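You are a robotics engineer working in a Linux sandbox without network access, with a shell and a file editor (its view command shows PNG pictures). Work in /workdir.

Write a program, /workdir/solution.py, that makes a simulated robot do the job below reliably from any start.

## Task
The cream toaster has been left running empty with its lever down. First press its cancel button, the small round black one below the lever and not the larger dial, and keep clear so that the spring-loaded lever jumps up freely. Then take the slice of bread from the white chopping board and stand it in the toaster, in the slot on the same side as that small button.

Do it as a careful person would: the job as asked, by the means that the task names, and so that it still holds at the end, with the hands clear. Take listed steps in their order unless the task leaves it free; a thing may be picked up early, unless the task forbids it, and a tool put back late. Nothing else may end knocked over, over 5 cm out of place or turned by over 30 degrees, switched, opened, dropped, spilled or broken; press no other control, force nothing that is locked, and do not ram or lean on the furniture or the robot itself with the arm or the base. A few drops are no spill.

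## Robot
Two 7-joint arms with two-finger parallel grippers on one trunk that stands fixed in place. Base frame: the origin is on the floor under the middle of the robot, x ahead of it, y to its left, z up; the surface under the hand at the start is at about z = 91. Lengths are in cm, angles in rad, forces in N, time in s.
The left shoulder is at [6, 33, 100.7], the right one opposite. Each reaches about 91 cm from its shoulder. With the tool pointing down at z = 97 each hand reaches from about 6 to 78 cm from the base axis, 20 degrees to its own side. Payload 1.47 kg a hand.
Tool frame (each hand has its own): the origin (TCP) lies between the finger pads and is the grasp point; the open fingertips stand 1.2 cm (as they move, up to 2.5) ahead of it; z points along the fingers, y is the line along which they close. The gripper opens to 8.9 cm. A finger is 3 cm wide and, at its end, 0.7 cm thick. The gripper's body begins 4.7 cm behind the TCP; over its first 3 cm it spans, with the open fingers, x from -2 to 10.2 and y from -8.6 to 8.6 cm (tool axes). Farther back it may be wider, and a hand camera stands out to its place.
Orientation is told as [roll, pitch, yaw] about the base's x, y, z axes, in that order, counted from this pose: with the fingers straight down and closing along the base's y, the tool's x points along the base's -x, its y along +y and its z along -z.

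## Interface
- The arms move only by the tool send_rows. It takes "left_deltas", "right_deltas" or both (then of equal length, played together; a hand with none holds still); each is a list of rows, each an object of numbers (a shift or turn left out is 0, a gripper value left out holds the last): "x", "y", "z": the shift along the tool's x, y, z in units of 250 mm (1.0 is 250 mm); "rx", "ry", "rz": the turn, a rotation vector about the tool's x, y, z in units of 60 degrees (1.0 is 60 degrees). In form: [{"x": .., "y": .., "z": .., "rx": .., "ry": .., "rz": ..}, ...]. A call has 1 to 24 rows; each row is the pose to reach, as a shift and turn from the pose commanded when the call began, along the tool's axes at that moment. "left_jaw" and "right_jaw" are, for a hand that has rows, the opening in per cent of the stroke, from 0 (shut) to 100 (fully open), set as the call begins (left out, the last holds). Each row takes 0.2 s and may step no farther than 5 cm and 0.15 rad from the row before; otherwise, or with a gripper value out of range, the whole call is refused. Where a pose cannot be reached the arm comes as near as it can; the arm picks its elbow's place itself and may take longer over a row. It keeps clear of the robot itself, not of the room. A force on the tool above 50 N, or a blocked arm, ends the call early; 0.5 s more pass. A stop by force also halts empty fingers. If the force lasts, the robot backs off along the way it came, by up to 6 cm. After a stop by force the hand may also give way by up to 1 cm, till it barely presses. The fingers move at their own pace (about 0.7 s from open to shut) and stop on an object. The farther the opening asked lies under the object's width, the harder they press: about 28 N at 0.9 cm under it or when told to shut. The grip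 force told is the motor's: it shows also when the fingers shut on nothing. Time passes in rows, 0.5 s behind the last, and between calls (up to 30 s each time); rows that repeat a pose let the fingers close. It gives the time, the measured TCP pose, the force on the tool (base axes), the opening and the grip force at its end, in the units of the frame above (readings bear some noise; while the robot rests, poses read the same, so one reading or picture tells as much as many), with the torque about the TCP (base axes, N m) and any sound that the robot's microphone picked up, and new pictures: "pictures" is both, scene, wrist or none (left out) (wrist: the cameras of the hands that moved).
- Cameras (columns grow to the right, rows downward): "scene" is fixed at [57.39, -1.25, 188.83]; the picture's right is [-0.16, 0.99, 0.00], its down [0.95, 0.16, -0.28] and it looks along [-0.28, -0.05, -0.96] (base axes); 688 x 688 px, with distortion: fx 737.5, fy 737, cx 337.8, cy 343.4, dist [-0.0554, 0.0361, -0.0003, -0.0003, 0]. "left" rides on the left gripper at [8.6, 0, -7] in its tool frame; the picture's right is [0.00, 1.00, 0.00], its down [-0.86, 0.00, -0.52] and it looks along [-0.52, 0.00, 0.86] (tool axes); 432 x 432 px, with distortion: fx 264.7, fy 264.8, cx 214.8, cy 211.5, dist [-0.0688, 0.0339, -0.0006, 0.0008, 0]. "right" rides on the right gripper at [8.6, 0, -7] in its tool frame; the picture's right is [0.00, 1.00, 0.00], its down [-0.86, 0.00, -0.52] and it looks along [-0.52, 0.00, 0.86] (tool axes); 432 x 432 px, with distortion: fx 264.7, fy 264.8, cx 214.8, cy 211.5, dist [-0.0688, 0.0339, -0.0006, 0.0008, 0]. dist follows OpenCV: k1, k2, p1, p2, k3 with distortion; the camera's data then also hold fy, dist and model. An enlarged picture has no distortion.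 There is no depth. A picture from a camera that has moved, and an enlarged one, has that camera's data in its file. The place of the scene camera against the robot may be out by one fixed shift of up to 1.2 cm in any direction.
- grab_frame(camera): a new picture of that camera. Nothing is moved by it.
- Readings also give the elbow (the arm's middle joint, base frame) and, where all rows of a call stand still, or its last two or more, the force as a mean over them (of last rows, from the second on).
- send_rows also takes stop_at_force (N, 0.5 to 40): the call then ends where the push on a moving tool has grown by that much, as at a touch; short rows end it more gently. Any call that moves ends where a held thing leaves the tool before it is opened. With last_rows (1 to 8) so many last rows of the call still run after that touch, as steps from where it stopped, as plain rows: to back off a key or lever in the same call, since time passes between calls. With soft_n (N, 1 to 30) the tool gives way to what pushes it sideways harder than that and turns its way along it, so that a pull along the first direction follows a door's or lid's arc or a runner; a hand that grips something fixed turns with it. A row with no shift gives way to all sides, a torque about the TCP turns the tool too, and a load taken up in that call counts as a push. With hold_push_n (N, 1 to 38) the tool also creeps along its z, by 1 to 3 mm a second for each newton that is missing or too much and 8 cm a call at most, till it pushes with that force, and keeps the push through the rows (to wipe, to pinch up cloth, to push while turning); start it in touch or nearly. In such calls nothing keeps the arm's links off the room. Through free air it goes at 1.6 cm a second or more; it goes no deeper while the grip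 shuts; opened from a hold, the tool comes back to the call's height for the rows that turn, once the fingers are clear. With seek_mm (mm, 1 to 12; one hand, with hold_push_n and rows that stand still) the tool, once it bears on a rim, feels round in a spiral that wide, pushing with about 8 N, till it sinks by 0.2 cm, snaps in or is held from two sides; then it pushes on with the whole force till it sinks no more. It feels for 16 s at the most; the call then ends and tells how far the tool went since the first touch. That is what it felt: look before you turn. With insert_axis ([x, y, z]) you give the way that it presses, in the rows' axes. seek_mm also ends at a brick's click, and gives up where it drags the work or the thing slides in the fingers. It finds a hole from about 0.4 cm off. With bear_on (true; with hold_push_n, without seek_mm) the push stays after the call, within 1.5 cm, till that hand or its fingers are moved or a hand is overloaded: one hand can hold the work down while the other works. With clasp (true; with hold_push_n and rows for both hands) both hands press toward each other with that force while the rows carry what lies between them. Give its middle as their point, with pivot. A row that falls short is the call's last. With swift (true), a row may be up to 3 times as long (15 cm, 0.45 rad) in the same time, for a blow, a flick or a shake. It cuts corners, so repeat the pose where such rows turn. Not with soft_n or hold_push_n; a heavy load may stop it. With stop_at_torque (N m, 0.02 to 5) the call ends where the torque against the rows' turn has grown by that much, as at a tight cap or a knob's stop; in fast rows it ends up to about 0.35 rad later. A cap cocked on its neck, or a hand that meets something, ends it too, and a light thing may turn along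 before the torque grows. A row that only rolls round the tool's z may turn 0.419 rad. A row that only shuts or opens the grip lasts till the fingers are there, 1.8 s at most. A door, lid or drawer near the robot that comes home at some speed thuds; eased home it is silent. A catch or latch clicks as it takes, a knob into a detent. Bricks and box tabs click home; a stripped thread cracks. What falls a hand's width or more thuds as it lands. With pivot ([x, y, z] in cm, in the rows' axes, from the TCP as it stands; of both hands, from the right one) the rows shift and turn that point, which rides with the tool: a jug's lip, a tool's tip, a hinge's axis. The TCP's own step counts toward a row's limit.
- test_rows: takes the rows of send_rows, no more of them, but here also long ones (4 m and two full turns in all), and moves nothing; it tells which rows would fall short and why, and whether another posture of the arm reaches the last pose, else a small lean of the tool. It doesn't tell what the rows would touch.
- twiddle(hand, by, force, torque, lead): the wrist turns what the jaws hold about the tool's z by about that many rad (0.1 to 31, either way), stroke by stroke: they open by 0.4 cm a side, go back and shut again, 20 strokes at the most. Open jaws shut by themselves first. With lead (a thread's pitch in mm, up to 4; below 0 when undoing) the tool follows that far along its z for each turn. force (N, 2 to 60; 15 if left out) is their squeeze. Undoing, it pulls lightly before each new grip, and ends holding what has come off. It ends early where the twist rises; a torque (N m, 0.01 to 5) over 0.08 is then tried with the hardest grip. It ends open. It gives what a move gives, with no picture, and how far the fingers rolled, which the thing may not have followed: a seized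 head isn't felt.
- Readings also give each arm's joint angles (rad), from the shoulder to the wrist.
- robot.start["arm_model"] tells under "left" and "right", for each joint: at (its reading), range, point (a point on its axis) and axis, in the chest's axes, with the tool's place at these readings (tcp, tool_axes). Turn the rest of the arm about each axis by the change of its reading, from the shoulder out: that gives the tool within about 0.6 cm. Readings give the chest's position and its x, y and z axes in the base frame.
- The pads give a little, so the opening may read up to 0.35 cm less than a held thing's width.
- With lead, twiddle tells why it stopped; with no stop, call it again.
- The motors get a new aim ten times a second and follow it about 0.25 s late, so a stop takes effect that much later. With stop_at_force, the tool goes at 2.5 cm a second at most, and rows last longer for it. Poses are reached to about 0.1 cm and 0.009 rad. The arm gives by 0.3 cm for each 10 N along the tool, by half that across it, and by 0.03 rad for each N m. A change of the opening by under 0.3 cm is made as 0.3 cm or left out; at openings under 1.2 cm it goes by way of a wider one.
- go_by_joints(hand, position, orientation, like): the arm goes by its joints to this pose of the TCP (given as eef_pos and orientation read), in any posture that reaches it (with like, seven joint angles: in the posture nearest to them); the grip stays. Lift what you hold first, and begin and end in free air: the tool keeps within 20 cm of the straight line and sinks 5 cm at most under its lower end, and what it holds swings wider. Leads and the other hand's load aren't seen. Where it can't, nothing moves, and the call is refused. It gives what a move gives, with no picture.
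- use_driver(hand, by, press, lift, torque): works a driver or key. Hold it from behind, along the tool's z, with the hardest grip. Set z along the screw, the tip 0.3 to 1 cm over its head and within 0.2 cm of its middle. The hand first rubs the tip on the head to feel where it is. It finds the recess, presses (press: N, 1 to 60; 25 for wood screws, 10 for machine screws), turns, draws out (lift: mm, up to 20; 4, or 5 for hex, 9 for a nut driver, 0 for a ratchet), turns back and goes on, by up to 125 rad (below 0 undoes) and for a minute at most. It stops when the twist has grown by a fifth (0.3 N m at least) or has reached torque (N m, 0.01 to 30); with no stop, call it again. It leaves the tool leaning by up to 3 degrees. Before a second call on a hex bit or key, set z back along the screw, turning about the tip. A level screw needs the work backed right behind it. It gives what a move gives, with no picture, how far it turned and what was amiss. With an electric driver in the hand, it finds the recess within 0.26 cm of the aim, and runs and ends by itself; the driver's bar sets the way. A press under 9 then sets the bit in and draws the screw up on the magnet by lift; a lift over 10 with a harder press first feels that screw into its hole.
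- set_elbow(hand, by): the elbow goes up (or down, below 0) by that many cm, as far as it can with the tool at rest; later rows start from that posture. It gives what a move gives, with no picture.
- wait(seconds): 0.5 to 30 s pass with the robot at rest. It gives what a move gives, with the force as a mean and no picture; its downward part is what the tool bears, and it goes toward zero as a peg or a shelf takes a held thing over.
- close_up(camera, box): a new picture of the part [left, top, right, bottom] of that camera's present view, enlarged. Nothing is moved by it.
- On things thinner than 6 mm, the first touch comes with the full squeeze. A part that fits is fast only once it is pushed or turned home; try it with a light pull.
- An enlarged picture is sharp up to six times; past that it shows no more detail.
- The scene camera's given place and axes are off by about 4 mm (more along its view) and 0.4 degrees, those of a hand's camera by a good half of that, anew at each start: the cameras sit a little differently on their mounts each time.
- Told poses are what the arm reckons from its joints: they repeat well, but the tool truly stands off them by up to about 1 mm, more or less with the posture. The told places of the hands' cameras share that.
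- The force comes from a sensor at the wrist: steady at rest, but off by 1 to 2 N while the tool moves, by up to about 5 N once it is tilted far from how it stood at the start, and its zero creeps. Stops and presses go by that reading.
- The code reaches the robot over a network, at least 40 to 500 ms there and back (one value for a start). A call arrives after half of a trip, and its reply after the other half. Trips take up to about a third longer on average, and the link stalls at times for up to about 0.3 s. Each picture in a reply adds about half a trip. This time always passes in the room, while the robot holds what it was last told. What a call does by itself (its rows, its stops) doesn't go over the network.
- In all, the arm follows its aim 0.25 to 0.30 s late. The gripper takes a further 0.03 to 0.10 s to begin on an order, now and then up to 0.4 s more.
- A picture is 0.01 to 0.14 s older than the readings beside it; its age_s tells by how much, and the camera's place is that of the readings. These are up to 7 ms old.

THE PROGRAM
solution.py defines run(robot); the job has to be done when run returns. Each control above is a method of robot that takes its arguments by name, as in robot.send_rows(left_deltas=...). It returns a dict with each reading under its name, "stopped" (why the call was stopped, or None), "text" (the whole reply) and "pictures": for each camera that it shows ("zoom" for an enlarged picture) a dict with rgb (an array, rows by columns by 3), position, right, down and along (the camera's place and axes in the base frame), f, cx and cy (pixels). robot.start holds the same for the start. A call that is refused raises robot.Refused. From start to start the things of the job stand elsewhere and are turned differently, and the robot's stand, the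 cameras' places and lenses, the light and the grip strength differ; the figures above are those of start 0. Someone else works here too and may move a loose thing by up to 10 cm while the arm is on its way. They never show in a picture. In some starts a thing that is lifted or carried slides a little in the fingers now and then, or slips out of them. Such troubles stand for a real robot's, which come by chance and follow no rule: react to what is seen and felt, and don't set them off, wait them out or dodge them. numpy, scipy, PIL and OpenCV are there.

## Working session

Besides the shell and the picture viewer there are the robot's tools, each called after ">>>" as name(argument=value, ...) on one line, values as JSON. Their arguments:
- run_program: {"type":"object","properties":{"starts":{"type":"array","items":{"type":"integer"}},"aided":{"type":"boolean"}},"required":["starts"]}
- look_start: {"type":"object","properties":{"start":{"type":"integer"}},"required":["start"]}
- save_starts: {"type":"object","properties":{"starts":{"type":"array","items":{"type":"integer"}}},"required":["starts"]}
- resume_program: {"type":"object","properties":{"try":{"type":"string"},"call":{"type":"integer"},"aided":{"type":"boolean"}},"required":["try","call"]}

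Start 0 reads:
time: 0.0
left_eef_pos: [36.87, 13.14, 122.73]
left_orientation: [0.0, 0.0, 0.0]
left_contact_force: [0.0, 0.0, 0.0]
left_torque: [0.0, 0.0, 0.0]
left_width: 8.88
left_gripper_force: 0.1
left_joint angles: [0.857, -0.239, -0.222, 1.52, -0.056, 1.855, -2.515]
left_elbow: [5.61, 35.2, 130.4]
right_eef_pos: [35.64, -16.21, 116.82]
right_orientation: [0.0, 0.0, 0.002]
right_contact_force: [0.0, 0.0, 0.0]
right_torque: [0.0, 0.0, 0.0]
right_width: 8.88
right_gripper_force: 0.0
right_joint angles: [1.15, -0.463, -0.436, 1.848, -0.192, 1.714, -2.417]
right_elbow: [4.41, -41.9, 129.0]
chest position: [0.01, 0.01, 100.71]
chest axes: [[1.0, 0.0004, 0.0], [-0.0004, 1.0, 0.0], [0.0, 0.0, 1.0]]
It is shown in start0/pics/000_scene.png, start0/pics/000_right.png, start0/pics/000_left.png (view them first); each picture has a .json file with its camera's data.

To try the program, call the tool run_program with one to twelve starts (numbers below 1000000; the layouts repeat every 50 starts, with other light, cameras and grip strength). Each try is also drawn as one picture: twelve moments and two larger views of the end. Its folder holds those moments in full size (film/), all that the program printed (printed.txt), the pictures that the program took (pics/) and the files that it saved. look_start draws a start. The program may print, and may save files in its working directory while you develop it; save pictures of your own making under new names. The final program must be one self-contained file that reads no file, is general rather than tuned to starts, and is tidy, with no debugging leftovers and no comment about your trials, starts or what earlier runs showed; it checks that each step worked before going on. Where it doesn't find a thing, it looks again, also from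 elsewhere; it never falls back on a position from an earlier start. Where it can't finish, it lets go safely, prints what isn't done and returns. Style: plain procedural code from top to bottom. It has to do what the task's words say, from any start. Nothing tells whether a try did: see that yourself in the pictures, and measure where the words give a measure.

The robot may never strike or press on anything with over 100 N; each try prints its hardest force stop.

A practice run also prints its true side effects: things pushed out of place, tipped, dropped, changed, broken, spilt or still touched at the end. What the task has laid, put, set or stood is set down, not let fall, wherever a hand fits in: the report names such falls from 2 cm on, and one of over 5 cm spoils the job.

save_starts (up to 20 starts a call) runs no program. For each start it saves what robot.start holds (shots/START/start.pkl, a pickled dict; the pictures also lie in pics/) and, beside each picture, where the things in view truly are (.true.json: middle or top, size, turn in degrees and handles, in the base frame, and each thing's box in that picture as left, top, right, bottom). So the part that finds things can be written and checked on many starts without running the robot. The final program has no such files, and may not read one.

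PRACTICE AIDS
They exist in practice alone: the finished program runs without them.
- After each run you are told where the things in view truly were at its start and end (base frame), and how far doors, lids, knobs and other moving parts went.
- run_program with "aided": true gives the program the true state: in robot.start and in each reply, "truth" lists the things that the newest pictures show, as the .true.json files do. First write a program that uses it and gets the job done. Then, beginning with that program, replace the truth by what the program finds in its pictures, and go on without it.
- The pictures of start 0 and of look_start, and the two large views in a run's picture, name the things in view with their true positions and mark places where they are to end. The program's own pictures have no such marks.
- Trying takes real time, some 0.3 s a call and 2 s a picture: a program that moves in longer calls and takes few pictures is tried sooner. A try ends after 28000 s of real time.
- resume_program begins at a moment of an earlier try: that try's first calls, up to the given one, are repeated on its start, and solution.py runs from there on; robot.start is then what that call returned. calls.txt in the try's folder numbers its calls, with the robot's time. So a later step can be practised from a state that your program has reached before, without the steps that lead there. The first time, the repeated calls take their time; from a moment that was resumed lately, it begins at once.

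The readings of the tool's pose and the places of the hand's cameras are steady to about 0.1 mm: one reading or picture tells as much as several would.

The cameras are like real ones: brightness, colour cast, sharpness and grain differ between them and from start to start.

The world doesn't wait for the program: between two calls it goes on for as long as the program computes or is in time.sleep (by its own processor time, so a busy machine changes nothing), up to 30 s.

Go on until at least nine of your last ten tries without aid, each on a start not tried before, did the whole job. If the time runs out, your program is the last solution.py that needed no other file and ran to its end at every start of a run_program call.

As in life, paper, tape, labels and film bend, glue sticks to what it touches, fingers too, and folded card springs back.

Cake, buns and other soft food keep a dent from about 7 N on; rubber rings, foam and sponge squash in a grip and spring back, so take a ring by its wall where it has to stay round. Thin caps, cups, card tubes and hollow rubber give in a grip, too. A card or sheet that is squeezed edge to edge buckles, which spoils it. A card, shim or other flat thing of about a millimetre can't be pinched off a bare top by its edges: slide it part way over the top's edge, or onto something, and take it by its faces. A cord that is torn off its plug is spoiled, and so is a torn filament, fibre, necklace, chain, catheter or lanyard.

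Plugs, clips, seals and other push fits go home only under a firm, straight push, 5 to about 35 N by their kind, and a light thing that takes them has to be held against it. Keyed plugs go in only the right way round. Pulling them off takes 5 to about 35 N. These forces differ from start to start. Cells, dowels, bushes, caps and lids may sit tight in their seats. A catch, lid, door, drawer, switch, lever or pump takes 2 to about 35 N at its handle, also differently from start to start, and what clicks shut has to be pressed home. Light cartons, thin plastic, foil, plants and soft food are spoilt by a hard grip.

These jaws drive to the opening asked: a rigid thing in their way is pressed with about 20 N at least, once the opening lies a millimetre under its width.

```bash
cd /workdir; ls -laR . | head -50; cat start0/pics/*.json; nproc; free -g; python3 -c "import numpy, scipy, cv2, PIL; print(numpy.__version__, scipy.__version__, cv2.__version__, PIL.__version__)"; python3 --version
```

```text
.:
total 16
drwxr-xr-x  4 agent agent 4096 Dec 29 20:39 .
drwxr-xr-x 22 root  root  4096 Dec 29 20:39 ..
drwxr-xr-x  2 agent agent 4096 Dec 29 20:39 pics
drwxr-xr-x  3 agent agent 4096 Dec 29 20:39 start0

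./pics:
total 8
drwxr-xr-x 2 agent agent 4096 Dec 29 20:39 .
drwxr-xr-x 4 agent agent 4096 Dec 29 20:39 ..

./start0:
total 12
drwxr-xr-x 3 agent agent 4096 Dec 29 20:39 .
drwxr-xr-x 4 agent agent 4096 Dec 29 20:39 ..
drwxr-xr-x 2 agent agent 4096 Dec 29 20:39 pics

./start0/pics:
total 1176
drwxr-xr-x 2 agent agent   4096 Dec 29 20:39 .
drwxr-xr-x 3 agent agent   4096 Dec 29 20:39 ..
-rw-r--r-- 1 agent agent    272 Jan  1  1970 000_left.json
-rw-r--r-- 1 agent agent 298793 Jan  1  1970 000_left.png
-rw-r--r-- 1 agent agent    275 Jan  1  1970 000_right.json
-rw-r--r-- 1 agent agent 250225 Jan  1  1970 000_right.png
-rw-r--r-- 1 agent agent    275 Jan  1  1970 000_scene.json
-rw-r--r-- 1 agent agent 629417 Jan  1  1970 000_scene.png
{"position": [28.3, 13.15, 129.76], "right": [0.0012, 1.0, -0.0001], "down": [0.8546, -0.001, 0.5194], "along": [0.5194, -0.0007, -0.8546], "f": 264.7, "cx": 214.8, "cy": 211.5, "fy": 264.8, "dist": [-0.0688, 0.0339, -0.0006, 0.0008, 0], "model": "radial", "age_s": 0.027}{"position": [27.03, -16.18, 123.82], "right": [-0.0001, 1.0, -0.0008], "down": [0.8544, 0.0005, 0.5196], "along": [0.5196, -0.0005, -0.8544], "f": 264.7, "cx": 214.8, "cy": 211.5, "fy": 264.8, "dist": [-0.0688, 0.0339, -0.0006, 0.0008, 0], "model": "radial", "age_s": 0.024}{"position": [57.39, -1.25, 188.83], "right": [-0.1621, 0.9868, 0.0], "down": [0.9467, 0.1556, -0.282], "along": [-0.2783, -0.0457, -0.9594], "f": 737.5, "cx": 337.8, "cy": 343.4, "fy": 737.0, "dist": [-0.0554, 0.0361, -0.0003, -0.0003, 0], "model": "radial", "age_s": 0.061}2
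               total        used        free      shared  buff/cache   available
Mem:               3           0           3           0           0           3
Swap:              0           0           0
2.3.5 1.16.1 4.12.0 12.3.0
Python 3.13.15
```

View /workdir/start0/pics/000_scene.png

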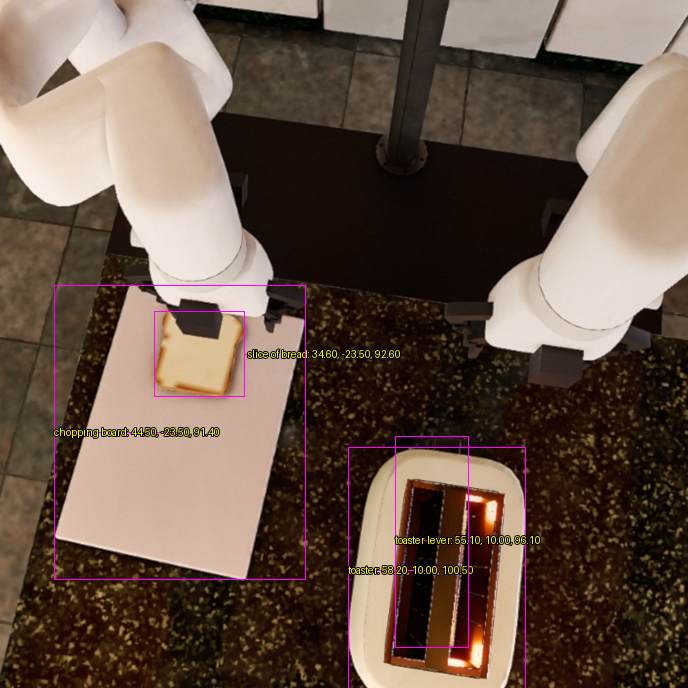

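View /workdir/start0/pics/000_right.png

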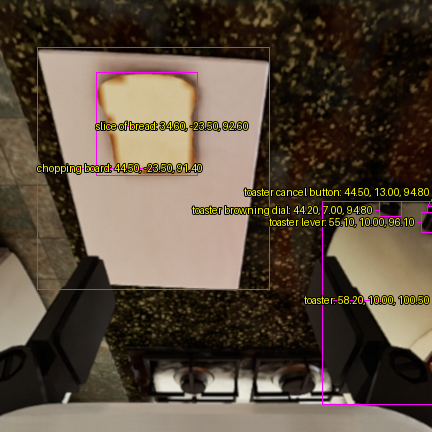

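View /workdir/start0/pics/000_left.png

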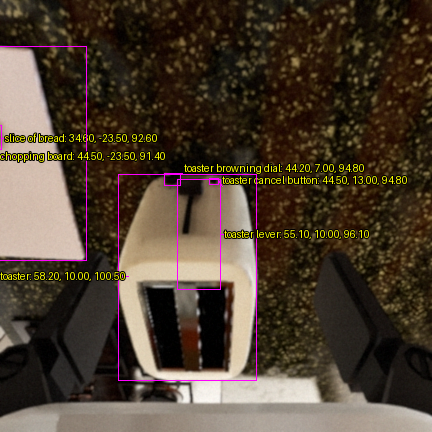

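>>> save_starts(starts=[0,1,2,3,4,5,6,7,8,9,10,11,12,13,14,15,16,17,18,19])

```text
shots/0: start.pkl, pics/000_scene.true.json, pics/000_right.true.json, pics/000_left.true.json
shots/1: start.pkl, pics/000_scene.true.json, pics/000_right.true.json, pics/000_left.true.json
shots/2: start.pkl, pics/000_scene.true.json, pics/000_right.true.json, pics/000_left.true.json
shots/3: start.pkl, pics/000_scene.true.json, pics/000_right.true.json, pics/000_left.true.json
shots/4: start.pkl, pics/000_scene.true.json, pics/000_right.true.json, pics/000_left.true.json
shots/5: start.pkl, pics/000_scene.true.json, pics/000_right.true.json, pics/000_left.true.json
shots/6: start.pkl, pics/000_scene.true.json, pics/000_right.true.json, pics/000_left.true.json
shots/7: start.pkl, pics/000_scene.true.json, pics/000_right.true.json, pics/000_left.true.json
shots/8: start.pkl, pics/000_scene.true.json, pics/000_right.true.json, pics/000_left.true.json
shots/9: start.pkl, pics/000_scene.true.json, pics/000_right.true.json, pics/000_left.true.json
shots/10: start.pkl, pics/000_scene.true.json, pics/000_right.true.json, pics/000_left.true.json
shots/11: start.pkl, pics/000_scene.true.json, pics/000_right.true.json, pics/000_left.true.json
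shots/12: start.pkl, pics/000_scene.true.json, pics/000_right.true.json, pics/000_left.true.json
shots/13: start.pkl, pics/000_scene.true.json, pics/000_right.true.json, pics/000_left.true.json
shots/14: start.pkl, pics/000_scene.true.json, pics/000_right.true.json, pics/000_left.true.json
shots/15: start.pkl, pics/000_scene.true.json, pics/000_right.true.json, pics/000_left.true.json
shots/16: start.pkl, pics/000_scene.true.json, pics/000_right.true.json, pics/000_left.true.json
shots/17: start.pkl, pics/000_scene.true.json, pics/000_right.true.json, pics/000_left.true.json
shots/18: start.pkl, pics/000_scene.true.json, pics/000_right.true.json, pics/000_left.true.json
shots/19: start.pkl, pics/000_scene.true.json, pics/000_right.true.json, pics/000_left.true.json
```

```bash
cd /workdir; ls shots/0 shots/0/pics; cat shots/0/pics/*.true.json; python3 -c "
import pickle
d=pickle.load(open('shots/0/start.pkl','rb'))
for k,v in d.items():
    if k=='pictures':
        for c,p in v.items(): print(c,{a:(b.shape if hasattr(b,'shape') else b) for a,b in p.items()})
    else: print(k,':',v)
"
```

```text
shots/0:
pics
start.pkl

shots/0/pics:
000_left.json
000_left.png
000_left.true.json
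000_right.json
000_right.png
000_right.true.json
000_scene.json
000_scene.png
000_scene.true.json
{"time_s": 0.0, "things": [{"name": "toaster cancel button", "centre": [44.5, 13.0, 94.8], "handles": [[44.3, 13.0, 94.8]], "moves": "slides", "axis": [1.0, 0.0, 0.0], "now": -0.0, "shut_open": [0.0, 0.2], "box": [209, 178, 218, 184]}, {"name": "slice of bread", "centre": [34.6, -23.5, 92.6], "corners": [[30.0, -18.4, 92.9], [29.7, -28.2, 92.6], [39.9, -27.8, 93.0], [39.7, -18.9, 92.9]], "top_z": 93.2, "box": [-7, 125, 1, 149]}, {"name": "chopping board", "centre": [44.5, -23.5, 91.4], "size": [25.0, 35.0, 0.9], "yaw": 87.0, "tilt": 0, "foot_top_z": [91.0, 91.9], "box": [-7, 46, 86, 260]}, {"name": "toaster browning dial", "centre": [44.2, 7.0, 94.8], "handles": [[44.1, 7.0, 94.8]], "moves": "turns", "axis": [1.0, 0.0, 0.0], "pivot": [44.7, 7.0, 94.8], "now": 100.0, "shut_open": [0.0, 250.0], "box": [164, 173, 180, 185]}, {"name": "toaster", "centre": [58.2, 10.0, 100.5], "size": [17.0, 27.0, 19.0], "yaw": -90.0, "tilt": 0, "foot_top_z": [91.0, 110.0], "box": [118, 174, 256, 380]}, {"name": "toaster lever", "centre": [55.1, 10.0, 96.1], "handles": [[43.2, 10.0, 99.8]], "moves": "slides", "axis": [0.0, 0.0, -1.0], "now": 7.52, "shut_open": [0.0, 7.6], "box": [177, 179, 220, 289]}]}{"time_s": 0.0, "things": [{"name": "toaster cancel button", "centre": [44.5, 13.0, 94.8], "handles": [[44.3, 13.0, 94.8]], "moves": "slides", "axis": [1.0, 0.0, 0.0], "now": -0.0, "shut_open": [0.0, 0.2], "box": [427, 206, 437, 212]}, {"name": "slice of bread", "centre": [34.6, -23.5, 92.6], "corners": [[30.0, -18.4, 92.9], [29.7, -28.2, 92.6], [39.9, -27.8, 93.0], [39.7, -18.9, 92.9]], "top_z": 93.2, "box": [96, 72, 197, 175]}, {"name": "chopping board", "centre": [44.5, -23.5, 91.4], "size": [25.0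, 35.0, 0.9], "yaw": 87.0, "tilt": 0, "foot_top_z": [91.0, 91.9], "box": [37, 47, 269, 289]}, {"name": "toaster browning dial", "centre": [44.2, 7.0, 94.8], "handles": [[44.1, 7.0, 94.8]], "moves": "turns", "axis": [1.0, 0.0, 0.0], "pivot": [44.7, 7.0, 94.8], "now": 100.0, "shut_open": [0.0, 250.0], "box": [379, 201, 401, 216]}, {"name": "toaster", "centre": [58.2, 10.0, 100.5], "size": [17.0, 27.0, 19.0], "yaw": -90.0, "tilt": 0, "foot_top_z": [91.0, 110.0], "box": [322, 201, 438, 404]}, {"name": "toaster lever", "centre": [55.1, 10.0, 96.1], "handles": [[43.2, 10.0, 99.8]], "moves": "slides", "axis": [0.0, 0.0, -1.0], "now": 7.52, "shut_open": [0.0, 7.6], "box": [421, 212, 437, 232]}]}{"time_s": 0.0, "things": [{"name": "toaster cancel button", "centre": [44.5, 13.0, 94.8], "handles": [[44.3, 13.0, 94.8]], "moves": "slides", "axis": [1.0, 0.0, 0.0], "now": -0.0, "shut_open": [0.0, 0.2]}, {"name": "slice of bread", "centre": [34.6, -23.5, 92.6], "corners": [[30.0, -18.4, 92.9], [29.7, -28.2, 92.6], [39.9, -27.8, 93.0], [39.7, -18.9, 92.9]], "top_z": 93.2, "box": [154, 311, 244, 396]}, {"name": "chopping board", "centre": [44.5, -23.5, 91.4], "size": [25.0, 35.0, 0.9], "yaw": 87.0, "tilt": 0, "foot_top_z": [91.0, 91.9], "box": [54, 285, 305, 579]}, {"name": "toaster browning dial", "centre": [44.2, 7.0, 94.8], "handles": [[44.1, 7.0, 94.8]], "moves": "turns", "axis": [1.0, 0.0, 0.0], "pivot": [44.7, 7.0, 94.8], "now": 100.0, "shut_open": [0.0, 250.0]}, {"name": "toaster", "centre": [58.2, 10.0, 100.5], "size": [17.0, 27.0, 19.0], "yaw": -90.0, "tilt": 0, "foot_top_z": [91.0, 110.0], "box": [348, 447, 525, 698]}, {"name": "toaster lever", "centre": [55.1, 10.0, 96.1], "handles": [[43.2, 10.0, 99.8]], "moves": "slides", "axis": [0.0, 0.0, -1.0], "now": 7.52, "shut_open": [0.0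, 7.6], "box": [395, 436, 468, 647]}]}stopped : None
text : time: 0.0
left_eef_pos: [36.87, 13.14, 122.73]
left_orientation: [0.0, 0.0, 0.0]
left_contact_force: [0.0, 0.0, 0.0]
left_torque: [0.0, 0.0, 0.0]
left_width: 8.88
left_gripper_force: 0.1
left_joint angles: [0.857, -0.239, -0.222, 1.52, -0.056, 1.855, -2.515]
left_elbow: [5.61, 35.2, 130.4]
right_eef_pos: [35.64, -16.21, 116.82]
right_orientation: [0.0, 0.0, 0.002]
right_contact_force: [0.0, 0.0, 0.0]
right_torque: [0.0, 0.0, 0.0]
right_width: 8.88
right_gripper_force: 0.0
right_joint angles: [1.15, -0.463, -0.436, 1.848, -0.192, 1.714, -2.417]
right_elbow: [4.41, -41.9, 129.0]
chest position: [0.01, 0.01, 100.71]
chest axes: [[1.0, 0.0004, 0.0], [-0.0004, 1.0, 0.0], [0.0, 0.0, 1.0]]
time : 0.0
left_eef_pos : [36.87, 13.14, 122.73]
left_orientation : [0.0, 0.0, 0.0]
left_contact_force : [0.0, 0.0, 0.0]
left_torque : [0.0, 0.0, 0.0]
left_width : 8.88
left_gripper_force : 0.1
left_joint angles : [0.857, -0.239, -0.222, 1.52, -0.056, 1.855, -2.515]
left_elbow : [5.61, 35.2, 130.4]
right_eef_pos : [35.64, -16.21, 116.82]
right_orientation : [0.0, 0.0, 0.002]
right_contact_force : [0.0, 0.0, 0.0]
right_torque : [0.0, 0.0, 0.0]
right_width : 8.88
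right_gripper_force : 0.0
right_joint angles : [1.15, -0.463, -0.436, 1.848, -0.192, 1.714, -2.417]
right_elbow : [4.41, -41.9, 129.0]
chest position : [0.01, 0.01, 100.71]
chest axes : [[1.0, 0.0004, 0.0], [-0.0004, 1.0, 0.0], [0.0, 0.0, 1.0]]
scene {'position': (3,), 'right': (3,), 'down': (3,), 'along': (3,), 'f': 737.5, 'cx': 337.8, 'cy': 343.4, 'fy': 737.0, 'dist': (5,), 'model': 'radial', 'age_s': 0.061, 'rgb': (688, 688, 3)}
right {'position': (3,), 'right': (3,), 'down': (3,), 'along': (3,), 'f': 264.7, 'cx': 214.8, 'cy': 211.5, 'fy': 264.8, 'dist': (5,), 'model': 'radial', 'age_s': 0.024, 'rgb': (432, 432, 3)}
left {'position': (3,), 'right': (3,), 'down': (3,), 'along': (3,), 'f': 264.7, 'cx': 214.8, 'cy': 211.5, 'fy': 264.8, 'dist': (5,), 'model': 'radial', 'age_s': 0.027, 'rgb': (432, 432, 3)}
arm_model : {'left': {'at': [0.85748, -0.23946, -0.22183, 1.51983, -0.05515, 1.85476, -2.51502], 'range': [[-3.05433, 3.05433], [-2.02458, 2.05949], [-3.05433, 3.05433], [-0.05236, 3.15905], [-3.05433, 3.05433], [-1.65806, 3.10669], [-3.05433, 3.05433]], 'point': [[6.0, 33.0, 0.0], [6.0, 33.0, 0.0], [1.45, 38.25, 28.46], [5.58, 35.25, 29.68], [30.7, 17.59, 46.71], [30.7, 17.59, 46.71], [36.87, 13.13, 37.02]], 'axis': [[0.0, 0.0, -1.0], [0.7562, 0.6544, 0.0], [0.1552, -0.1793, -0.9715], [0.5978, 0.7999, -0.0522], [-0.7776, 0.5628, -0.2805], [0.5862, 0.8102, 0.0007], [-0.0007, -0.0003, 1.0]], 'slides': [False, False, False, False, False, False, False], 'tcp': [36.88, 13.14, 22.04], 'tool_axes': [[-1.0, -0.0002, -0.0007], [-0.0002, 1.0, 0.0003], [0.0007, 0.0003, -1.0]]}, 'right': {'at': [1.14965, -0.46199, -0.43633, 1.84813, -0.19234, 1.71444, -2.41693], 'range': [[-3.05433, 3.05433], [-2.02458, 2.05949], [-3.05433, 3.05433], [-0.05236, 3.15905], [-3.05433, 3.05433], [-1.65806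, 3.10669], [-3.05433, 3.05433]], 'point': [[6.0, -33.0, 0.0], [6.0, -33.0, 0.0], [0.66, -44.92, 26.23], [4.43, -41.94, 28.35], [29.93, -21.26, 40.79], [29.93, -21.26, 40.79], [35.62, -16.21, 31.1]], 'axis': [[0.0, 0.0, 1.0], [-0.9126, 0.4088, 0.0], [-0.1822, -0.4068, 0.8952], [-0.6724, 0.7158, 0.1884], [0.7399, 0.6573, 0.1435], [-0.6641, 0.7477, -0.0007], [0.0008, -0.0003, -1.0]], 'slides': [False, False, False, False, False, False, False], 'tcp': [35.63, -16.22, 16.12], 'tool_axes': [[-1.0, -0.0015, -0.0008], [-0.0015, 1.0, -0.0003], [0.0008, -0.0003, -1.0]]}}
```

>>> save_starts(starts=[20,21,22,23,24,25,26,27,28,29,30,31,32,33,34,35,36,37,38,39])

```text
shots/20: start.pkl, pics/000_scene.true.json, pics/000_right.true.json, pics/000_left.true.json
shots/21: start.pkl, pics/000_scene.true.json, pics/000_right.true.json, pics/000_left.true.json
shots/22: start.pkl, pics/000_scene.true.json, pics/000_right.true.json, pics/000_left.true.json
shots/23: start.pkl, pics/000_scene.true.json, pics/000_right.true.json, pics/000_left.true.json
shots/24: start.pkl, pics/000_scene.true.json, pics/000_right.true.json, pics/000_left.true.json
shots/25: start.pkl, pics/000_scene.true.json, pics/000_right.true.json, pics/000_left.true.json
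shots/26: start.pkl, pics/000_scene.true.json, pics/000_right.true.json, pics/000_left.true.json
shots/27: start.pkl, pics/000_scene.true.json, pics/000_right.true.json, pics/000_left.true.json
shots/28: start.pkl, pics/000_scene.true.json, pics/000_right.true.json, pics/000_left.true.json
shots/29: start.pkl, pics/000_scene.true.json, pics/000_right.true.json, pics/000_left.true.json
shots/30: start.pkl, pics/000_scene.true.json, pics/000_right.true.json, pics/000_left.true.json
shots/31: start.pkl, pics/000_scene.true.json, pics/000_right.true.json, pics/000_left.true.json
shots/32: start.pkl, pics/000_scene.true.json, pics/000_right.true.json, pics/000_left.true.json
shots/33: start.pkl, pics/000_scene.true.json, pics/000_right.true.json, pics/000_left.true.json
shots/34: start.pkl, pics/000_scene.true.json, pics/000_right.true.json, pics/000_left.true.json
shots/35: start.pkl, pics/000_scene.true.json, pics/000_right.true.json, pics/000_left.true.json
shots/36: start.pkl, pics/000_scene.true.json, pics/000_right.true.json, pics/000_left.true.json
shots/37: start.pkl, pics/000_scene.true.json, pics/000_right.true.json, pics/000_left.true.json
shots/38: start.pkl, pics/000_scene.true.json, pics/000_right.true.json, pics/000_left.true.json
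shots/39: start.pkl, pics/000_scene.true.json, pics/000_right.true.json, pics/000_left.true.json
```

```bash
cd /workdir; cat > summ.py <<'E'
import json,pickle,glob,os
for s in sorted(int(os.path.basename(p)) for p in glob.glob('shots/*')):
    d=pickle.load(open(f'shots/{s}/start.pkl','rb'))
    T={}
    for c in ('scene','left','right'):
        for t in json.load(open(f'shots/{s}/pics/000_{c}.true.json'))['things']: T[t['name']]=t
    g=lambda n,k: T.get(n,{}).get(k)
    print(s,'toaster',g('toaster','centre'),g('toaster','yaw'),g('toaster','size'),'btn',g('toaster cancel button','centre'),'dial',g('toaster browning dial','centre'),'| bread',g('slice of bread','centre'),g('slice of bread','top_z'),'board',g('chopping board','centre'),g('chopping board','yaw'),g('chopping board','size'), [n for n in T if n not in('toaster','toaster cancel button','toaster browning dial','toaster lever','slice of bread','chopping board')])
    print('    L',d['left_eef_pos'],'R',d['right_eef_pos'],'chest',d['chest position'],'cam',d['pictures']['scene']['position'], g('slice of bread','corners'))
E
python3 summ.py
```

```text
0 toaster [58.2, 10.0, 100.5] -90.0 [17.0, 27.0, 19.0] btn [44.5, 13.0, 94.8] dial [44.2, 7.0, 94.8] | bread [34.6, -23.5, 92.6] 93.2 board [44.5, -23.5, 91.4] 87.0 [25.0, 35.0, 0.9] []
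    L [36.87, 13.14, 122.73] R [35.64, -16.21, 116.82] chest [0.01, 0.01, 100.71] cam [ 57.39  -1.25 188.83] [[30.0, -18.4, 92.9], [29.7, -28.2, 92.6], [39.9, -27.8, 93.0], [39.7, -18.9, 92.9]]
1 toaster [58.2, 15.0, 100.5] -90.0 [17.0, 27.0, 19.0] btn [44.5, 18.0, 94.8] dial [44.2, 12.0, 94.8] | bread [39.6, -18.5, 92.6] 93.2 board [49.5, -18.5, 91.4] 87.0 [25.0, 35.0, 0.9] ['left toaster slot']
    L [33.37, 20.43, 119.84] R [36.49, -14.0, 124.15] chest [-0.01, 0.0, 100.71] cam [ 47.68  13.05 187.49] [[35.0, -13.4, 92.9], [34.7, -23.2, 92.6], [44.9, -22.8, 93.0], [44.7, -13.9, 92.9]]
2 toaster [63.2, 15.0, 100.5] -90.0 [17.0, 27.0, 19.0] btn [49.5, 18.0, 94.8] dial [49.2, 12.0, 94.8] | bread [41.2, -18.5, 92.6] 93.2 board [51.1, -18.5, 91.4] 87.0 [25.0, 35.0, 0.9] []
    L [32.82, 21.37, 117.2] R [38.44, -7.37, 122.26] chest [0.0, 0.01, 100.72] cam [ 55.32   5.77 189.05] [[36.6, -13.4, 92.9], [36.3, -23.2, 92.6], [46.5, -22.8, 93.0], [46.3, -13.9, 92.9]]
3 toaster [58.2, 15.0, 100.5] -90.0 [17.0, 27.0, 19.0] btn [44.5, 18.0, 94.8] dial [44.2, 12.0, 94.8] | bread [47.6, -13.4, 92.6] 93.2 board [57.5, -13.4, 91.4] 87.0 [25.0, 35.0, 0.9] ['left toaster slot']
    L [32.44, 21.92, 120.53] R [30.98, -8.18, 124.24] chest [-0.0, 0.01, 100.69] cam [ 57.27  22.84 219.26] [[43.0, -8.3, 92.9], [42.7, -18.1, 92.6], [52.9, -17.7, 93.0], [52.7, -8.8, 92.9]]
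4 toaster [58.2, 15.0, 100.5] -90.0 [17.0, 27.0, 19.0] btn [44.5, 18.0, 94.8] dial [44.2, 12.0, 94.8] | bread [42.3, -18.5, 92.6] 93.2 board [52.2, -18.5, 91.4] 87.0 [25.0, 35.0, 0.9] ['left toaster slot']
    L [33.6, 20.2, 124.76] R [37.09, -12.69, 119.91] chest [-0.01, 0.02, 100.7] cam [ 54.49  20.35 184.77] [[37.7, -13.4, 92.9], [37.4, -23.2, 92.6], [47.6, -22.8, 93.0], [47.4, -13.9, 92.9]]
5 toaster [63.2, 20.0, 100.5] -90.0 [17.0, 27.0, 19.0] btn [49.5, 23.0, 94.8] dial [49.1, 17.0, 94.8] | bread [58.5, -13.4, 92.6] 93.2 board None None None ['left toaster slot']
    L [31.6, 23.13, 117.05] R [31.08, -7.93, 125.12] chest [-0.01, -0.01, 100.69] cam [ 54.44  17.1  187.64] [[53.9, -8.4, 92.9], [53.6, -18.2, 92.6], [63.8, -17.8, 93.0], [63.6, -8.9, 92.9]]
6 toaster [58.2, 20.0, 100.5] -90.0 [17.0, 27.0, 19.0] btn [44.5, 23.0, 94.8] dial [44.1, 17.0, 94.8] | bread [47.6, -5.9, 92.6] 93.2 board [57.5, -5.9, 91.4] 87.0 [25.0, 35.0, 0.9] ['left toaster slot']
    L [29.27, 26.02, 124.78] R [31.86, -3.47, 114.52] chest [0.01, -0.0, 100.71] cam [ 51.95  20.   185.28] [[43.0, -0.8, 92.9], [42.7, -10.6, 92.6], [52.9, -10.2, 93.0], [52.7, -1.3, 92.9]]
7 toaster [58.2, 10.0, 100.5] -90.0 [17.0, 27.0, 19.0] btn [44.5, 13.0, 94.8] dial [44.2, 7.0, 94.8] | bread [33.5, -23.5, 92.6] 93.2 board [43.4, -23.5, 91.4] 87.0 [25.0, 35.0, 0.9] []
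    L [36.42, 14.5, 117.11] R [36.73, -13.6, 120.86] chest [0.01, 0.01, 100.7] cam [ 56.18  -1.02 189.31] [[28.9, -18.4, 92.9], [28.6, -28.2, 92.6], [38.8, -27.8, 93.0], [38.6, -18.9, 92.9]]
8 toaster [63.2, 10.0, 100.5] -90.0 [17.0, 27.0, 19.0] btn [49.5, 13.0, 94.8] dial [49.2, 7.0, 94.8] | bread [47.7, -23.5, 92.6] 93.2 board [57.6, -23.5, 91.4] 87.0 [25.0, 35.0, 0.9] ['left toaster slot']
    L [36.51, 13.99, 116.79] R [36.23, -14.73, 120.55] chest [0.01, 0.01, 100.71] cam [ 41.23   9.77 187.67] [[43.1, -18.4, 92.9], [42.8, -28.2, 92.6], [53.0, -27.8, 93.0], [52.8, -18.9, 92.9]]
9 toaster [63.2, 20.0, 100.5] -90.0 [17.0, 27.0, 19.0] btn [49.5, 23.0, 94.8] dial [49.2, 17.0, 94.8] | bread [43.8, -13.5, 92.6] 93.2 board [53.7, -13.5, 91.4] 87.0 [25.0, 35.0, 0.9] ['left toaster slot']
    L [30.07, 25.02, 122.56] R [31.65, -4.91, 127.23] chest [0.0, -0.01, 100.69] cam [ 42.69  31.7  220.74] [[39.2, -8.4, 92.9], [38.9, -18.2, 92.6], [49.1, -17.8, 93.0], [48.9, -8.9, 92.9]]
10 toaster [63.2, 15.0, 100.5] -90.0 [17.0, 27.0, 19.0] btn [49.5, 18.0, 94.8] dial [49.2, 12.0, 94.8] | bread [46.7, -18.5, 92.6] 93.2 board [56.6, -18.5, 91.4] 87.0 [25.0, 35.0, 0.9] ['left toaster slot']
    L [32.76, 21.44, 124.49] R [30.85, -8.36, 125.64] chest [-0.01, -0.01, 100.7] cam [ 63.69  20.9  220.29] [[42.1, -13.4, 92.9], [41.8, -23.2, 92.6], [52.0, -22.8, 93.0], [51.8, -13.9, 92.9]]
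11 toaster [63.2, 15.0, 100.5] -90.0 [17.0, 27.0, 19.0] btn [49.5, 18.0, 94.8] dial [49.2, 12.0, 94.8] | bread [52.6, -14.2, 92.6] 93.2 board [62.5, -14.2, 91.4] 87.0 [25.0, 35.0, 0.9] []
    L [34.49, 18.49, 120.55] R [37.81, -10.24, 116.91] chest [0.01, 0.0, 100.72] cam [ 32.74  27.07 182.41] [[48.0, -9.1, 92.9], [47.7, -18.9, 92.6], [57.9, -18.5, 93.0], [57.7, -9.6, 92.9]]
12 toaster [63.2, 10.0, 100.5] -90.0 [17.0, 27.0, 19.0] btn [49.5, 13.0, 94.8] dial [49.2, 7.0, 94.8] | bread [52.6, -14.4, 92.6] 93.2 board None None None ['left toaster slot']
    L [29.29, 13.0, 127.26] R [30.36, -10.18, 125.27] chest [0.01, 0.0, 100.7] cam [ 44.06   7.26 186.75] [[48.0, -9.3, 92.9], [47.7, -19.1, 92.6], [57.9, -18.7, 93.0], [57.7, -9.8, 92.9]]
13 toaster [63.2, 15.0, 100.5] -90.0 [17.0, 27.0, 19.0] btn [49.5, 18.0, 94.8] dial [49.1, 12.0, 94.8] | bread [49.5, -18.5, 92.6] 93.2 board None None None ['left toaster slot']
    L [33.43, 20.39, 116.7] R [31.02, -7.75, 126.85] chest [-0.01, 0.0, 100.69] cam [ 59.35  14.83 186.22] [[44.9, -13.4, 92.9], [44.6, -23.2, 92.6], [54.8, -22.8, 93.0], [54.6, -13.9, 92.9]]
14 toaster [58.2, 15.0, 100.5] -90.0 [17.0, 27.0, 19.0] btn [44.5, 18.0, 94.8] dial [44.2, 12.0, 94.8] | bread [32.4, -18.5, 92.6] 93.2 board [42.3, -18.5, 91.4] 87.0 [25.0, 35.0, 0.9] ['left toaster slot']
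    L [33.68, 19.94, 119.91] R [37.12, -12.49, 121.08] chest [0.0, -0.01, 100.72] cam [ 39.23  26.83 186.69] [[27.8, -13.4, 92.9], [27.5, -23.2, 92.6], [37.7, -22.8, 93.0], [37.5, -13.9, 92.9]]
15 toaster [63.2, 10.0, 100.5] -90.0 [17.0, 27.0, 19.0] btn [49.5, 13.0, 94.8] dial [49.2, 7.0, 94.8] | bread [52.6, -20.2, 92.6] 93.2 board [62.5, -20.2, 91.4] 87.0 [25.0, 35.0, 0.9] ['left toaster slot']
    L [35.44, 16.68, 120.61] R [35.06, -17.58, 118.71] chest [-0.02, 0.0, 100.69] cam [ 47.76  10.24 186.73] [[48.0, -15.1, 92.9], [47.7, -24.9, 92.6], [57.9, -24.5, 93.0], [57.7, -15.6, 92.9]]
16 toaster [58.2, 10.0, 100.5] -90.0 [17.0, 27.0, 19.0] btn [44.5, 13.0, 94.8] dial [44.2, 7.0, 94.8] | bread [34.9, -23.5, 92.6] 93.2 board [44.8, -23.5, 91.4] 87.0 [25.0, 35.0, 0.9] ['left toaster slot']
    L [29.16, 13.32, 126.82] R [34.82, -18.1, 120.74] chest [-0.0, -0.01, 100.7] cam [ 41.9    5.47 190.21] [[30.3, -18.4, 92.9], [30.0, -28.2, 92.6], [40.2, -27.8, 93.0], [40.0, -18.9, 92.9]]
17 toaster [58.2, 15.0, 100.5] -90.0 [17.0, 27.0, 19.0] btn [44.5, 18.0, 94.8] dial [44.1, 12.0, 94.8] | bread [47.6, -8.3, 92.6] 93.2 board [57.5, -8.3, 91.4] 87.0 [25.0, 35.0, 0.9] ['left toaster slot']
    L [33.84, 19.74, 127.01] R [31.58, -5.29, 127.4] chest [0.0, 0.02, 100.69] cam [ 51.22   9.51 221.22] [[43.0, -3.2, 92.9], [42.7, -13.0, 92.6], [52.9, -12.6, 93.0], [52.7, -3.7, 92.9]]
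18 toaster [63.2, 10.0, 100.5] -90.0 [17.0, 27.0, 19.0] btn [49.5, 13.0, 94.8] dial [49.2, 7.0, 94.8] | bread [39.1, -23.5, 92.6] 93.2 board [49.0, -23.5, 91.4] 87.0 [25.0, 35.0, 0.9] ['left toaster slot']
    L [35.13, 17.24, 122.16] R [35.81, -15.78, 125.62] chest [0.01, 0.01, 100.69] cam [ 38.03  21.02 186.11] [[34.5, -18.4, 92.9], [34.2, -28.2, 92.6], [44.4, -27.8, 93.0], [44.2, -18.9, 92.9]]
19 toaster [63.2, 10.0, 100.5] -90.0 [17.0, 27.0, 19.0] btn [49.5, 13.0, 94.8] dial [49.2, 7.0, 94.8] | bread [52.6, -17.4, 92.6] 93.2 board [62.5, -17.4, 91.4] 87.0 [25.0, 35.0, 0.9] []
    L [35.02, 17.6, 123.34] R [35.96, -15.63, 118.47] chest [0.0, 0.0, 100.71] cam [ 52.59   2.96 186.8 ] [[48.0, -12.3, 92.9], [47.7, -22.1, 92.6], [57.9, -21.7, 93.0], [57.7, -12.8, 92.9]]
20 toaster [63.2, 15.0, 100.5] -90.0 [17.0, 27.0, 19.0] btn [49.5, 18.0, 94.8] dial [49.2, 12.0, 94.8] | bread [39.9, -18.5, 92.6] 93.2 board [49.8, -18.5, 91.4] 87.0 [25.0, 35.0, 0.9] ['left toaster slot']
    L [33.33, 20.6, 121.55] R [37.01, -12.81, 121.35] chest [0.02, -0.0, 100.7] cam [ 49.79  14.29 224.6 ] [[35.3, -13.4, 92.9], [35.0, -23.2, 92.6], [45.2, -22.8, 93.0], [45.0, -13.9, 92.9]]
21 toaster [58.2, 15.0, 100.5] -90.0 [17.0, 27.0, 19.0] btn [44.5, 18.0, 94.8] dial [44.1, 12.0, 94.8] | bread [33.2, -18.5, 92.6] 93.2 board [43.1, -18.5, 91.4] 87.0 [25.0, 35.0, 0.9] ['left toaster slot']
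    L [32.93, 21.05, 123.01] R [37.9, -9.84, 122.38] chest [0.0, -0.0, 100.69] cam [ 36.5   15.21 225.22] [[28.6, -13.4, 92.9], [28.3, -23.2, 92.6], [38.5, -22.8, 93.0], [38.3, -13.9, 92.9]]
22 toaster [58.2, 15.0, 100.5] -90.0 [17.0, 27.0, 19.0] btn [44.5, 18.0, 94.8] dial [44.1, 12.0, 94.8] | bread [36.9, -18.5, 92.6] 93.2 board [46.8, -18.5, 91.4] 87.0 [25.0, 35.0, 0.9] ['left toaster slot']
    L [33.85, 19.53, 121.26] R [31.28, -6.93, 123.66] chest [-0.0, -0.0, 100.7] cam [ 43.15  21.85 186.58] [[32.3, -13.4, 92.9], [32.0, -23.2, 92.6], [42.2, -22.8, 93.0], [42.0, -13.9, 92.9]]
23 toaster [63.2, 15.0, 100.5] -90.0 [17.0, 27.0, 19.0] btn [49.5, 18.0, 94.8] dial [49.1, 12.0, 94.8] | bread [37.9, -18.5, 92.6] 93.2 board [47.8, -18.5, 91.4] 87.0 [25.0, 35.0, 0.9] ['left toaster slot']
    L [34.27, 18.97, 123.03] R [37.83, -10.06, 119.52] chest [-0.0, -0.01, 100.7] cam [ 64.65  30.32 220.05] [[33.3, -13.4, 92.9], [33.0, -23.2, 92.6], [43.2, -22.8, 93.0], [43.0, -13.9, 92.9]]
24 toaster [63.2, 20.0, 100.5] -90.0 [17.0, 27.0, 19.0] btn [49.5, 23.0, 94.8] dial [49.1, 17.0, 94.8] | bread [34.8, -13.5, 92.6] 93.2 board [44.7, -13.5, 91.4] 87.0 [25.0, 35.0, 0.9] ['left toaster slot']
    L [33.41, 20.39, 125.8] R [38.66, -5.76, 118.5] chest [-0.01, 0.01, 100.71] cam [ 37.37  24.05 226.05] [[30.2, -8.4, 92.9], [29.9, -18.2, 92.6], [40.1, -17.8, 93.0], [39.9, -8.9, 92.9]]
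25 toaster [63.2, 15.0, 100.5] -90.0 [17.0, 27.0, 19.0] btn [49.5, 18.0, 94.8] dial [49.2, 12.0, 94.8] | bread [57.1, -18.5, 92.6] 93.2 board [67.0, -18.5, 91.4] 87.0 [25.0, 35.0, 0.9] ['left toaster slot']
    L [35.76, 15.98, 123.96] R [36.99, -12.91, 118.85] chest [-0.0, -0.02, 100.69] cam [ 47.09  19.75 186.44] [[52.5, -13.4, 92.9], [52.2, -23.2, 92.6], [62.4, -22.8, 93.0], [62.2, -13.9, 92.9]]
26 toaster [58.2, 15.0, 100.5] -90.0 [17.0, 27.0, 19.0] btn [44.5, 18.0, 94.8] dial [44.2, 12.0, 94.8] | bread [47.6, -14.9, 92.6] 93.2 board [57.5, -14.9, 91.4] 87.0 [25.0, 35.0, 0.9] ['left toaster slot']
    L [34.44, 18.59, 125.68] R [37.96, -9.48, 119.46] chest [-0.0, 0.0, 100.7] cam [ 44.71  16.61 186.6 ] [[43.0, -9.8, 92.9], [42.7, -19.6, 92.6], [52.9, -19.2, 93.0], [52.7, -10.3, 92.9]]
27 toaster [58.2, 15.0, 100.5] -90.0 [17.0, 27.0, 19.0] btn [44.5, 18.0, 94.8] dial [44.1, 12.0, 94.8] | bread [47.6, -15.3, 92.6] 93.2 board [57.5, -15.3, 91.4] 87.0 [25.0, 35.0, 0.9] ['left toaster slot']
    L [33.1, 20.92, 125.93] R [36.9, -13.0, 121.59] chest [0.0, 0.03, 100.7] cam [ 53.4   23.04 220.18] [[43.0, -10.2, 92.9], [42.7, -20.0, 92.6], [52.9, -19.6, 93.0], [52.7, -10.7, 92.9]]
28 toaster [58.2, 20.0, 100.5] -90.0 [17.0, 27.0, 19.0] btn [44.5, 23.0, 94.8] dial [44.1, 17.0, 94.8] | bread [47.6, -8.3, 92.6] 93.2 board [57.5, -8.3, 91.4] 87.0 [25.0, 35.0, 0.9] ['left toaster slot']
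    L [29.29, 25.98, 118.59] R [38.4, -7.7, 118.08] chest [-0.0, 0.0, 100.71] cam [ 44.71  18.16 186.65] [[43.0, -3.2, 92.9], [42.7, -13.0, 92.6], [52.9, -12.6, 93.0], [52.7, -3.7, 92.9]]
29 toaster [58.2, 10.0, 100.5] -90.0 [17.0, 27.0, 19.0] btn [44.5, 13.0, 94.8] dial [44.2, 7.0, 94.8] | bread [43.8, -23.5, 92.6] 93.2 board [53.7, -23.5, 91.4] 87.0 [25.0, 35.0, 0.9] []
    L [29.36, 12.83, 126.85] R [36.66, -13.88, 120.31] chest [-0.0, 0.0, 100.7] cam [ 49.5   -4.19 189.07] [[39.2, -18.4, 92.9], [38.9, -28.2, 92.6], [49.1, -27.8, 93.0], [48.9, -18.9, 92.9]]
30 toaster [58.2, 10.0, 100.5] -90.0 [17.0, 27.0, 19.0] btn [44.5, 13.0, 94.8] dial [44.2, 7.0, 94.8] | bread [51.4, -23.5, 92.6] 93.2 board [61.3, -23.5, 91.4] 87.0 [25.0, 35.0, 0.9] ['left toaster slot']
    L [34.63, 18.25, 117.32] R [35.75, -16.01, 122.64] chest [-0.02, -0.0, 100.69] cam [ 49.85  15.74 185.08] [[46.8, -18.4, 92.9], [46.5, -28.2, 92.6], [56.7, -27.8, 93.0], [56.5, -18.9, 92.9]]
31 toaster [58.2, 10.0, 100.5] -90.0 [17.0, 27.0, 19.0] btn [44.5, 13.0, 94.8] dial [44.2, 7.0, 94.8] | bread [53.3, -23.5, 92.6] 93.2 board [63.2, -23.5, 91.4] 87.0 [25.0, 35.0, 0.9] ['left toaster slot']
    L [36.7, 13.43, 120.71] R [36.01, -15.35, 117.15] chest [-0.01, -0.0, 100.69] cam [ 53.71  17.23 221.17] [[48.7, -18.4, 92.9], [48.4, -28.2, 92.6], [58.6, -27.8, 93.0], [58.4, -18.9, 92.9]]
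32 toaster [58.2, 10.0, 100.5] -90.0 [17.0, 27.0, 19.0] btn [44.5, 13.0, 94.8] dial [44.2, 7.0, 94.8] | bread [47.6, -29.5, 92.6] 93.2 board [57.5, -29.5, 91.4] 87.0 [25.0, 35.0, 0.9] ['left toaster slot']
    L [35.93, 15.58, 119.7] R [34.56, -18.32, 124.77] chest [0.0, -0.02, 100.69] cam [ 49.28  16.34 186.06] [[43.0, -24.4, 92.9], [42.7, -34.2, 92.6], [52.9, -33.8, 93.0], [52.7, -24.9, 92.9]]
33 toaster [58.2, 10.0, 100.5] -90.0 [17.0, 27.0, 19.0] btn [44.5, 13.0, 94.8] dial [44.2, 7.0, 94.8] | bread [47.6, -17.5, 92.6] 93.2 board [57.5, -17.5, 91.4] 87.0 [25.0, 35.0, 0.9] ['left toaster slot']
    L [35.15, 17.1, 125.45] R [36.22, -14.92, 120.33] chest [0.01, -0.0, 100.69] cam [ 44.06  23.62 219.19] [[43.0, -12.4, 92.9], [42.7, -22.2, 92.6], [52.9, -21.8, 93.0], [52.7, -12.9, 92.9]]
34 toaster [58.2, 15.0, 100.5] -90.0 [17.0, 27.0, 19.0] btn [44.5, 18.0, 94.8] dial [44.2, 12.0, 94.8] | bread [47.6, -22.6, 92.6] 93.2 board [57.5, -22.6, 91.4] 87.0 [25.0, 35.0, 0.9] ['left toaster slot']
    L [35.68, 16.1, 122.43] R [36.06, -15.27, 126.19] chest [0.0, -0.01, 100.7] cam [ 45.26  25.   184.99] [[43.0, -17.5, 92.9], [42.7, -27.3, 92.6], [52.9, -26.9, 93.0], [52.7, -18.0, 92.2]]
35 toaster [63.2, 20.0, 100.5] -90.0 [17.0, 27.0, 19.0] btn [49.5, 23.0, 94.8] dial [49.2, 17.0, 94.8] | bread [44.4, -13.5, 92.6] 93.2 board [54.3, -13.5, 91.4] 87.0 [25.0, 35.0, 0.9] []
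    L [33.46, 20.32, 119.94] R [38.67, -5.83, 123.51] chest [0.03, 0.02, 100.7] cam [ 44.03  34.63 182.65] [[39.8, -8.4, 92.9], [39.5, -18.2, 92.6], [49.7, -17.8, 93.0], [49.5, -8.9, 92.9]]
36 toaster [63.2, 15.0, 100.5] -90.0 [17.0, 27.0, 19.0] btn [49.5, 18.0, 94.8] dial [49.2, 12.0, 94.8] | bread [52.6, -23.5, 92.6] 93.2 board None None None ['left toaster slot']
    L [35.51, 16.48, 125.08] R [31.21, -7.35, 125.25] chest [-0.0, 0.01, 100.7] cam [ 37.66  21.2  186.3 ] [[48.0, -18.4, 92.9], [47.7, -28.2, 92.6], [57.9, -27.8, 93.0], [57.7, -18.9, 92.9]]
37 toaster [58.2, 15.0, 100.5] -90.0 [17.0, 27.0, 19.0] btn [44.5, 18.0, 94.8] dial [44.1, 12.0, 94.8] | bread [47.6, -12.4, 92.6] 93.2 board [57.5, -12.4, 91.4] 87.0 [25.0, 35.0, 0.9] ['left toaster slot']
    L [25.62, 19.27, 126.26] R [38.56, -6.96, 120.7] chest [0.0, 0.01, 100.71] cam [ 37.13  16.96 221.75] [[43.0, -7.3, 92.9], [42.7, -17.1, 92.6], [52.9, -16.7, 93.0], [52.7, -7.8, 92.9]]
38 toaster [58.2, 20.0, 100.5] -90.0 [17.0, 27.0, 19.0] btn [44.5, 23.0, 94.8] dial [44.2, 17.0, 94.8] | bread [32.5, -13.5, 92.6] 93.2 board [42.4, -13.5, 91.4] 87.0 [25.0, 35.0, 0.9] []
    L [28.85, 26.44, 125.55] R [37.96, -9.78, 120.4] chest [0.01, -0.0, 100.72] cam [ 20.39  11.96 189.72] [[27.9, -8.4, 92.9], [27.6, -18.2, 92.6], [37.8, -17.8, 93.0], [37.6, -8.9, 92.9]]
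39 toaster [58.2, 15.0, 100.5] -90.0 [17.0, 27.0, 19.0] btn [44.5, 18.0, 94.8] dial [44.2, 12.0, 94.8] | bread [37.3, -18.5, 92.6] 93.2 board [47.2, -18.5, 91.4] 87.0 [25.0, 35.0, 0.9] ['left toaster slot']
    L [32.64, 21.67, 122.89] R [38.09, -9.16, 121.68] chest [-0.02, 0.01, 100.71] cam [ 47.6    9.74 188.53] [[32.7, -13.4, 92.9], [32.4, -23.2, 92.6], [42.6, -22.8, 93.0], [42.4, -13.9, 92.9]]
```

```bash
cd /workdir; grep -h -o '{"name": "left toaster slot"[^}]*}' shots/1/pics/*.true.json shots/5/pics/*.true.json; python3 - <<'E'
import cv2,numpy as np
for k in range(2):
    ims=[]
    for s in range(k*20,k*20+20):
        im=cv2.resize(cv2.imread(f'shots/{s}/pics/000_scene.png'),(380,380),interpolation=cv2.INTER_AREA)
        cv2.putText(im,str(s),(5,25),0,0.8,(0,255,0),2)
        ims.append(im)
    cv2.imwrite(f'pics/m_scene{k}.png',np.vstack([np.hstack(ims[i*5:i*5+5]) for i in range(4)]))
E
```

```text
{"name": "left toaster slot", "top": [58.2, 17.8, 95.5], "size": [15.9, 2.6], "yaw": 0.0}
{"name": "left toaster slot", "top": [58.2, 17.8, 95.5], "size": [15.9, 2.6], "yaw": 0.0}
{"name": "left toaster slot", "top": [58.2, 17.8, 95.5], "size": [15.9, 2.6], "yaw": 0.0}
{"name": "left toaster slot", "top": [63.2, 22.8, 95.5], "size": [15.9, 2.6], "yaw": 0.0}
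{"name": "left toaster slot", "top": [63.2, 22.8, 95.5], "size": [15.9, 2.6], "yaw": 0.0}
{"name": "left toaster slot", "top": [63.2, 22.8, 95.5], "size": [15.9, 2.6], "yaw": 0.0}
```

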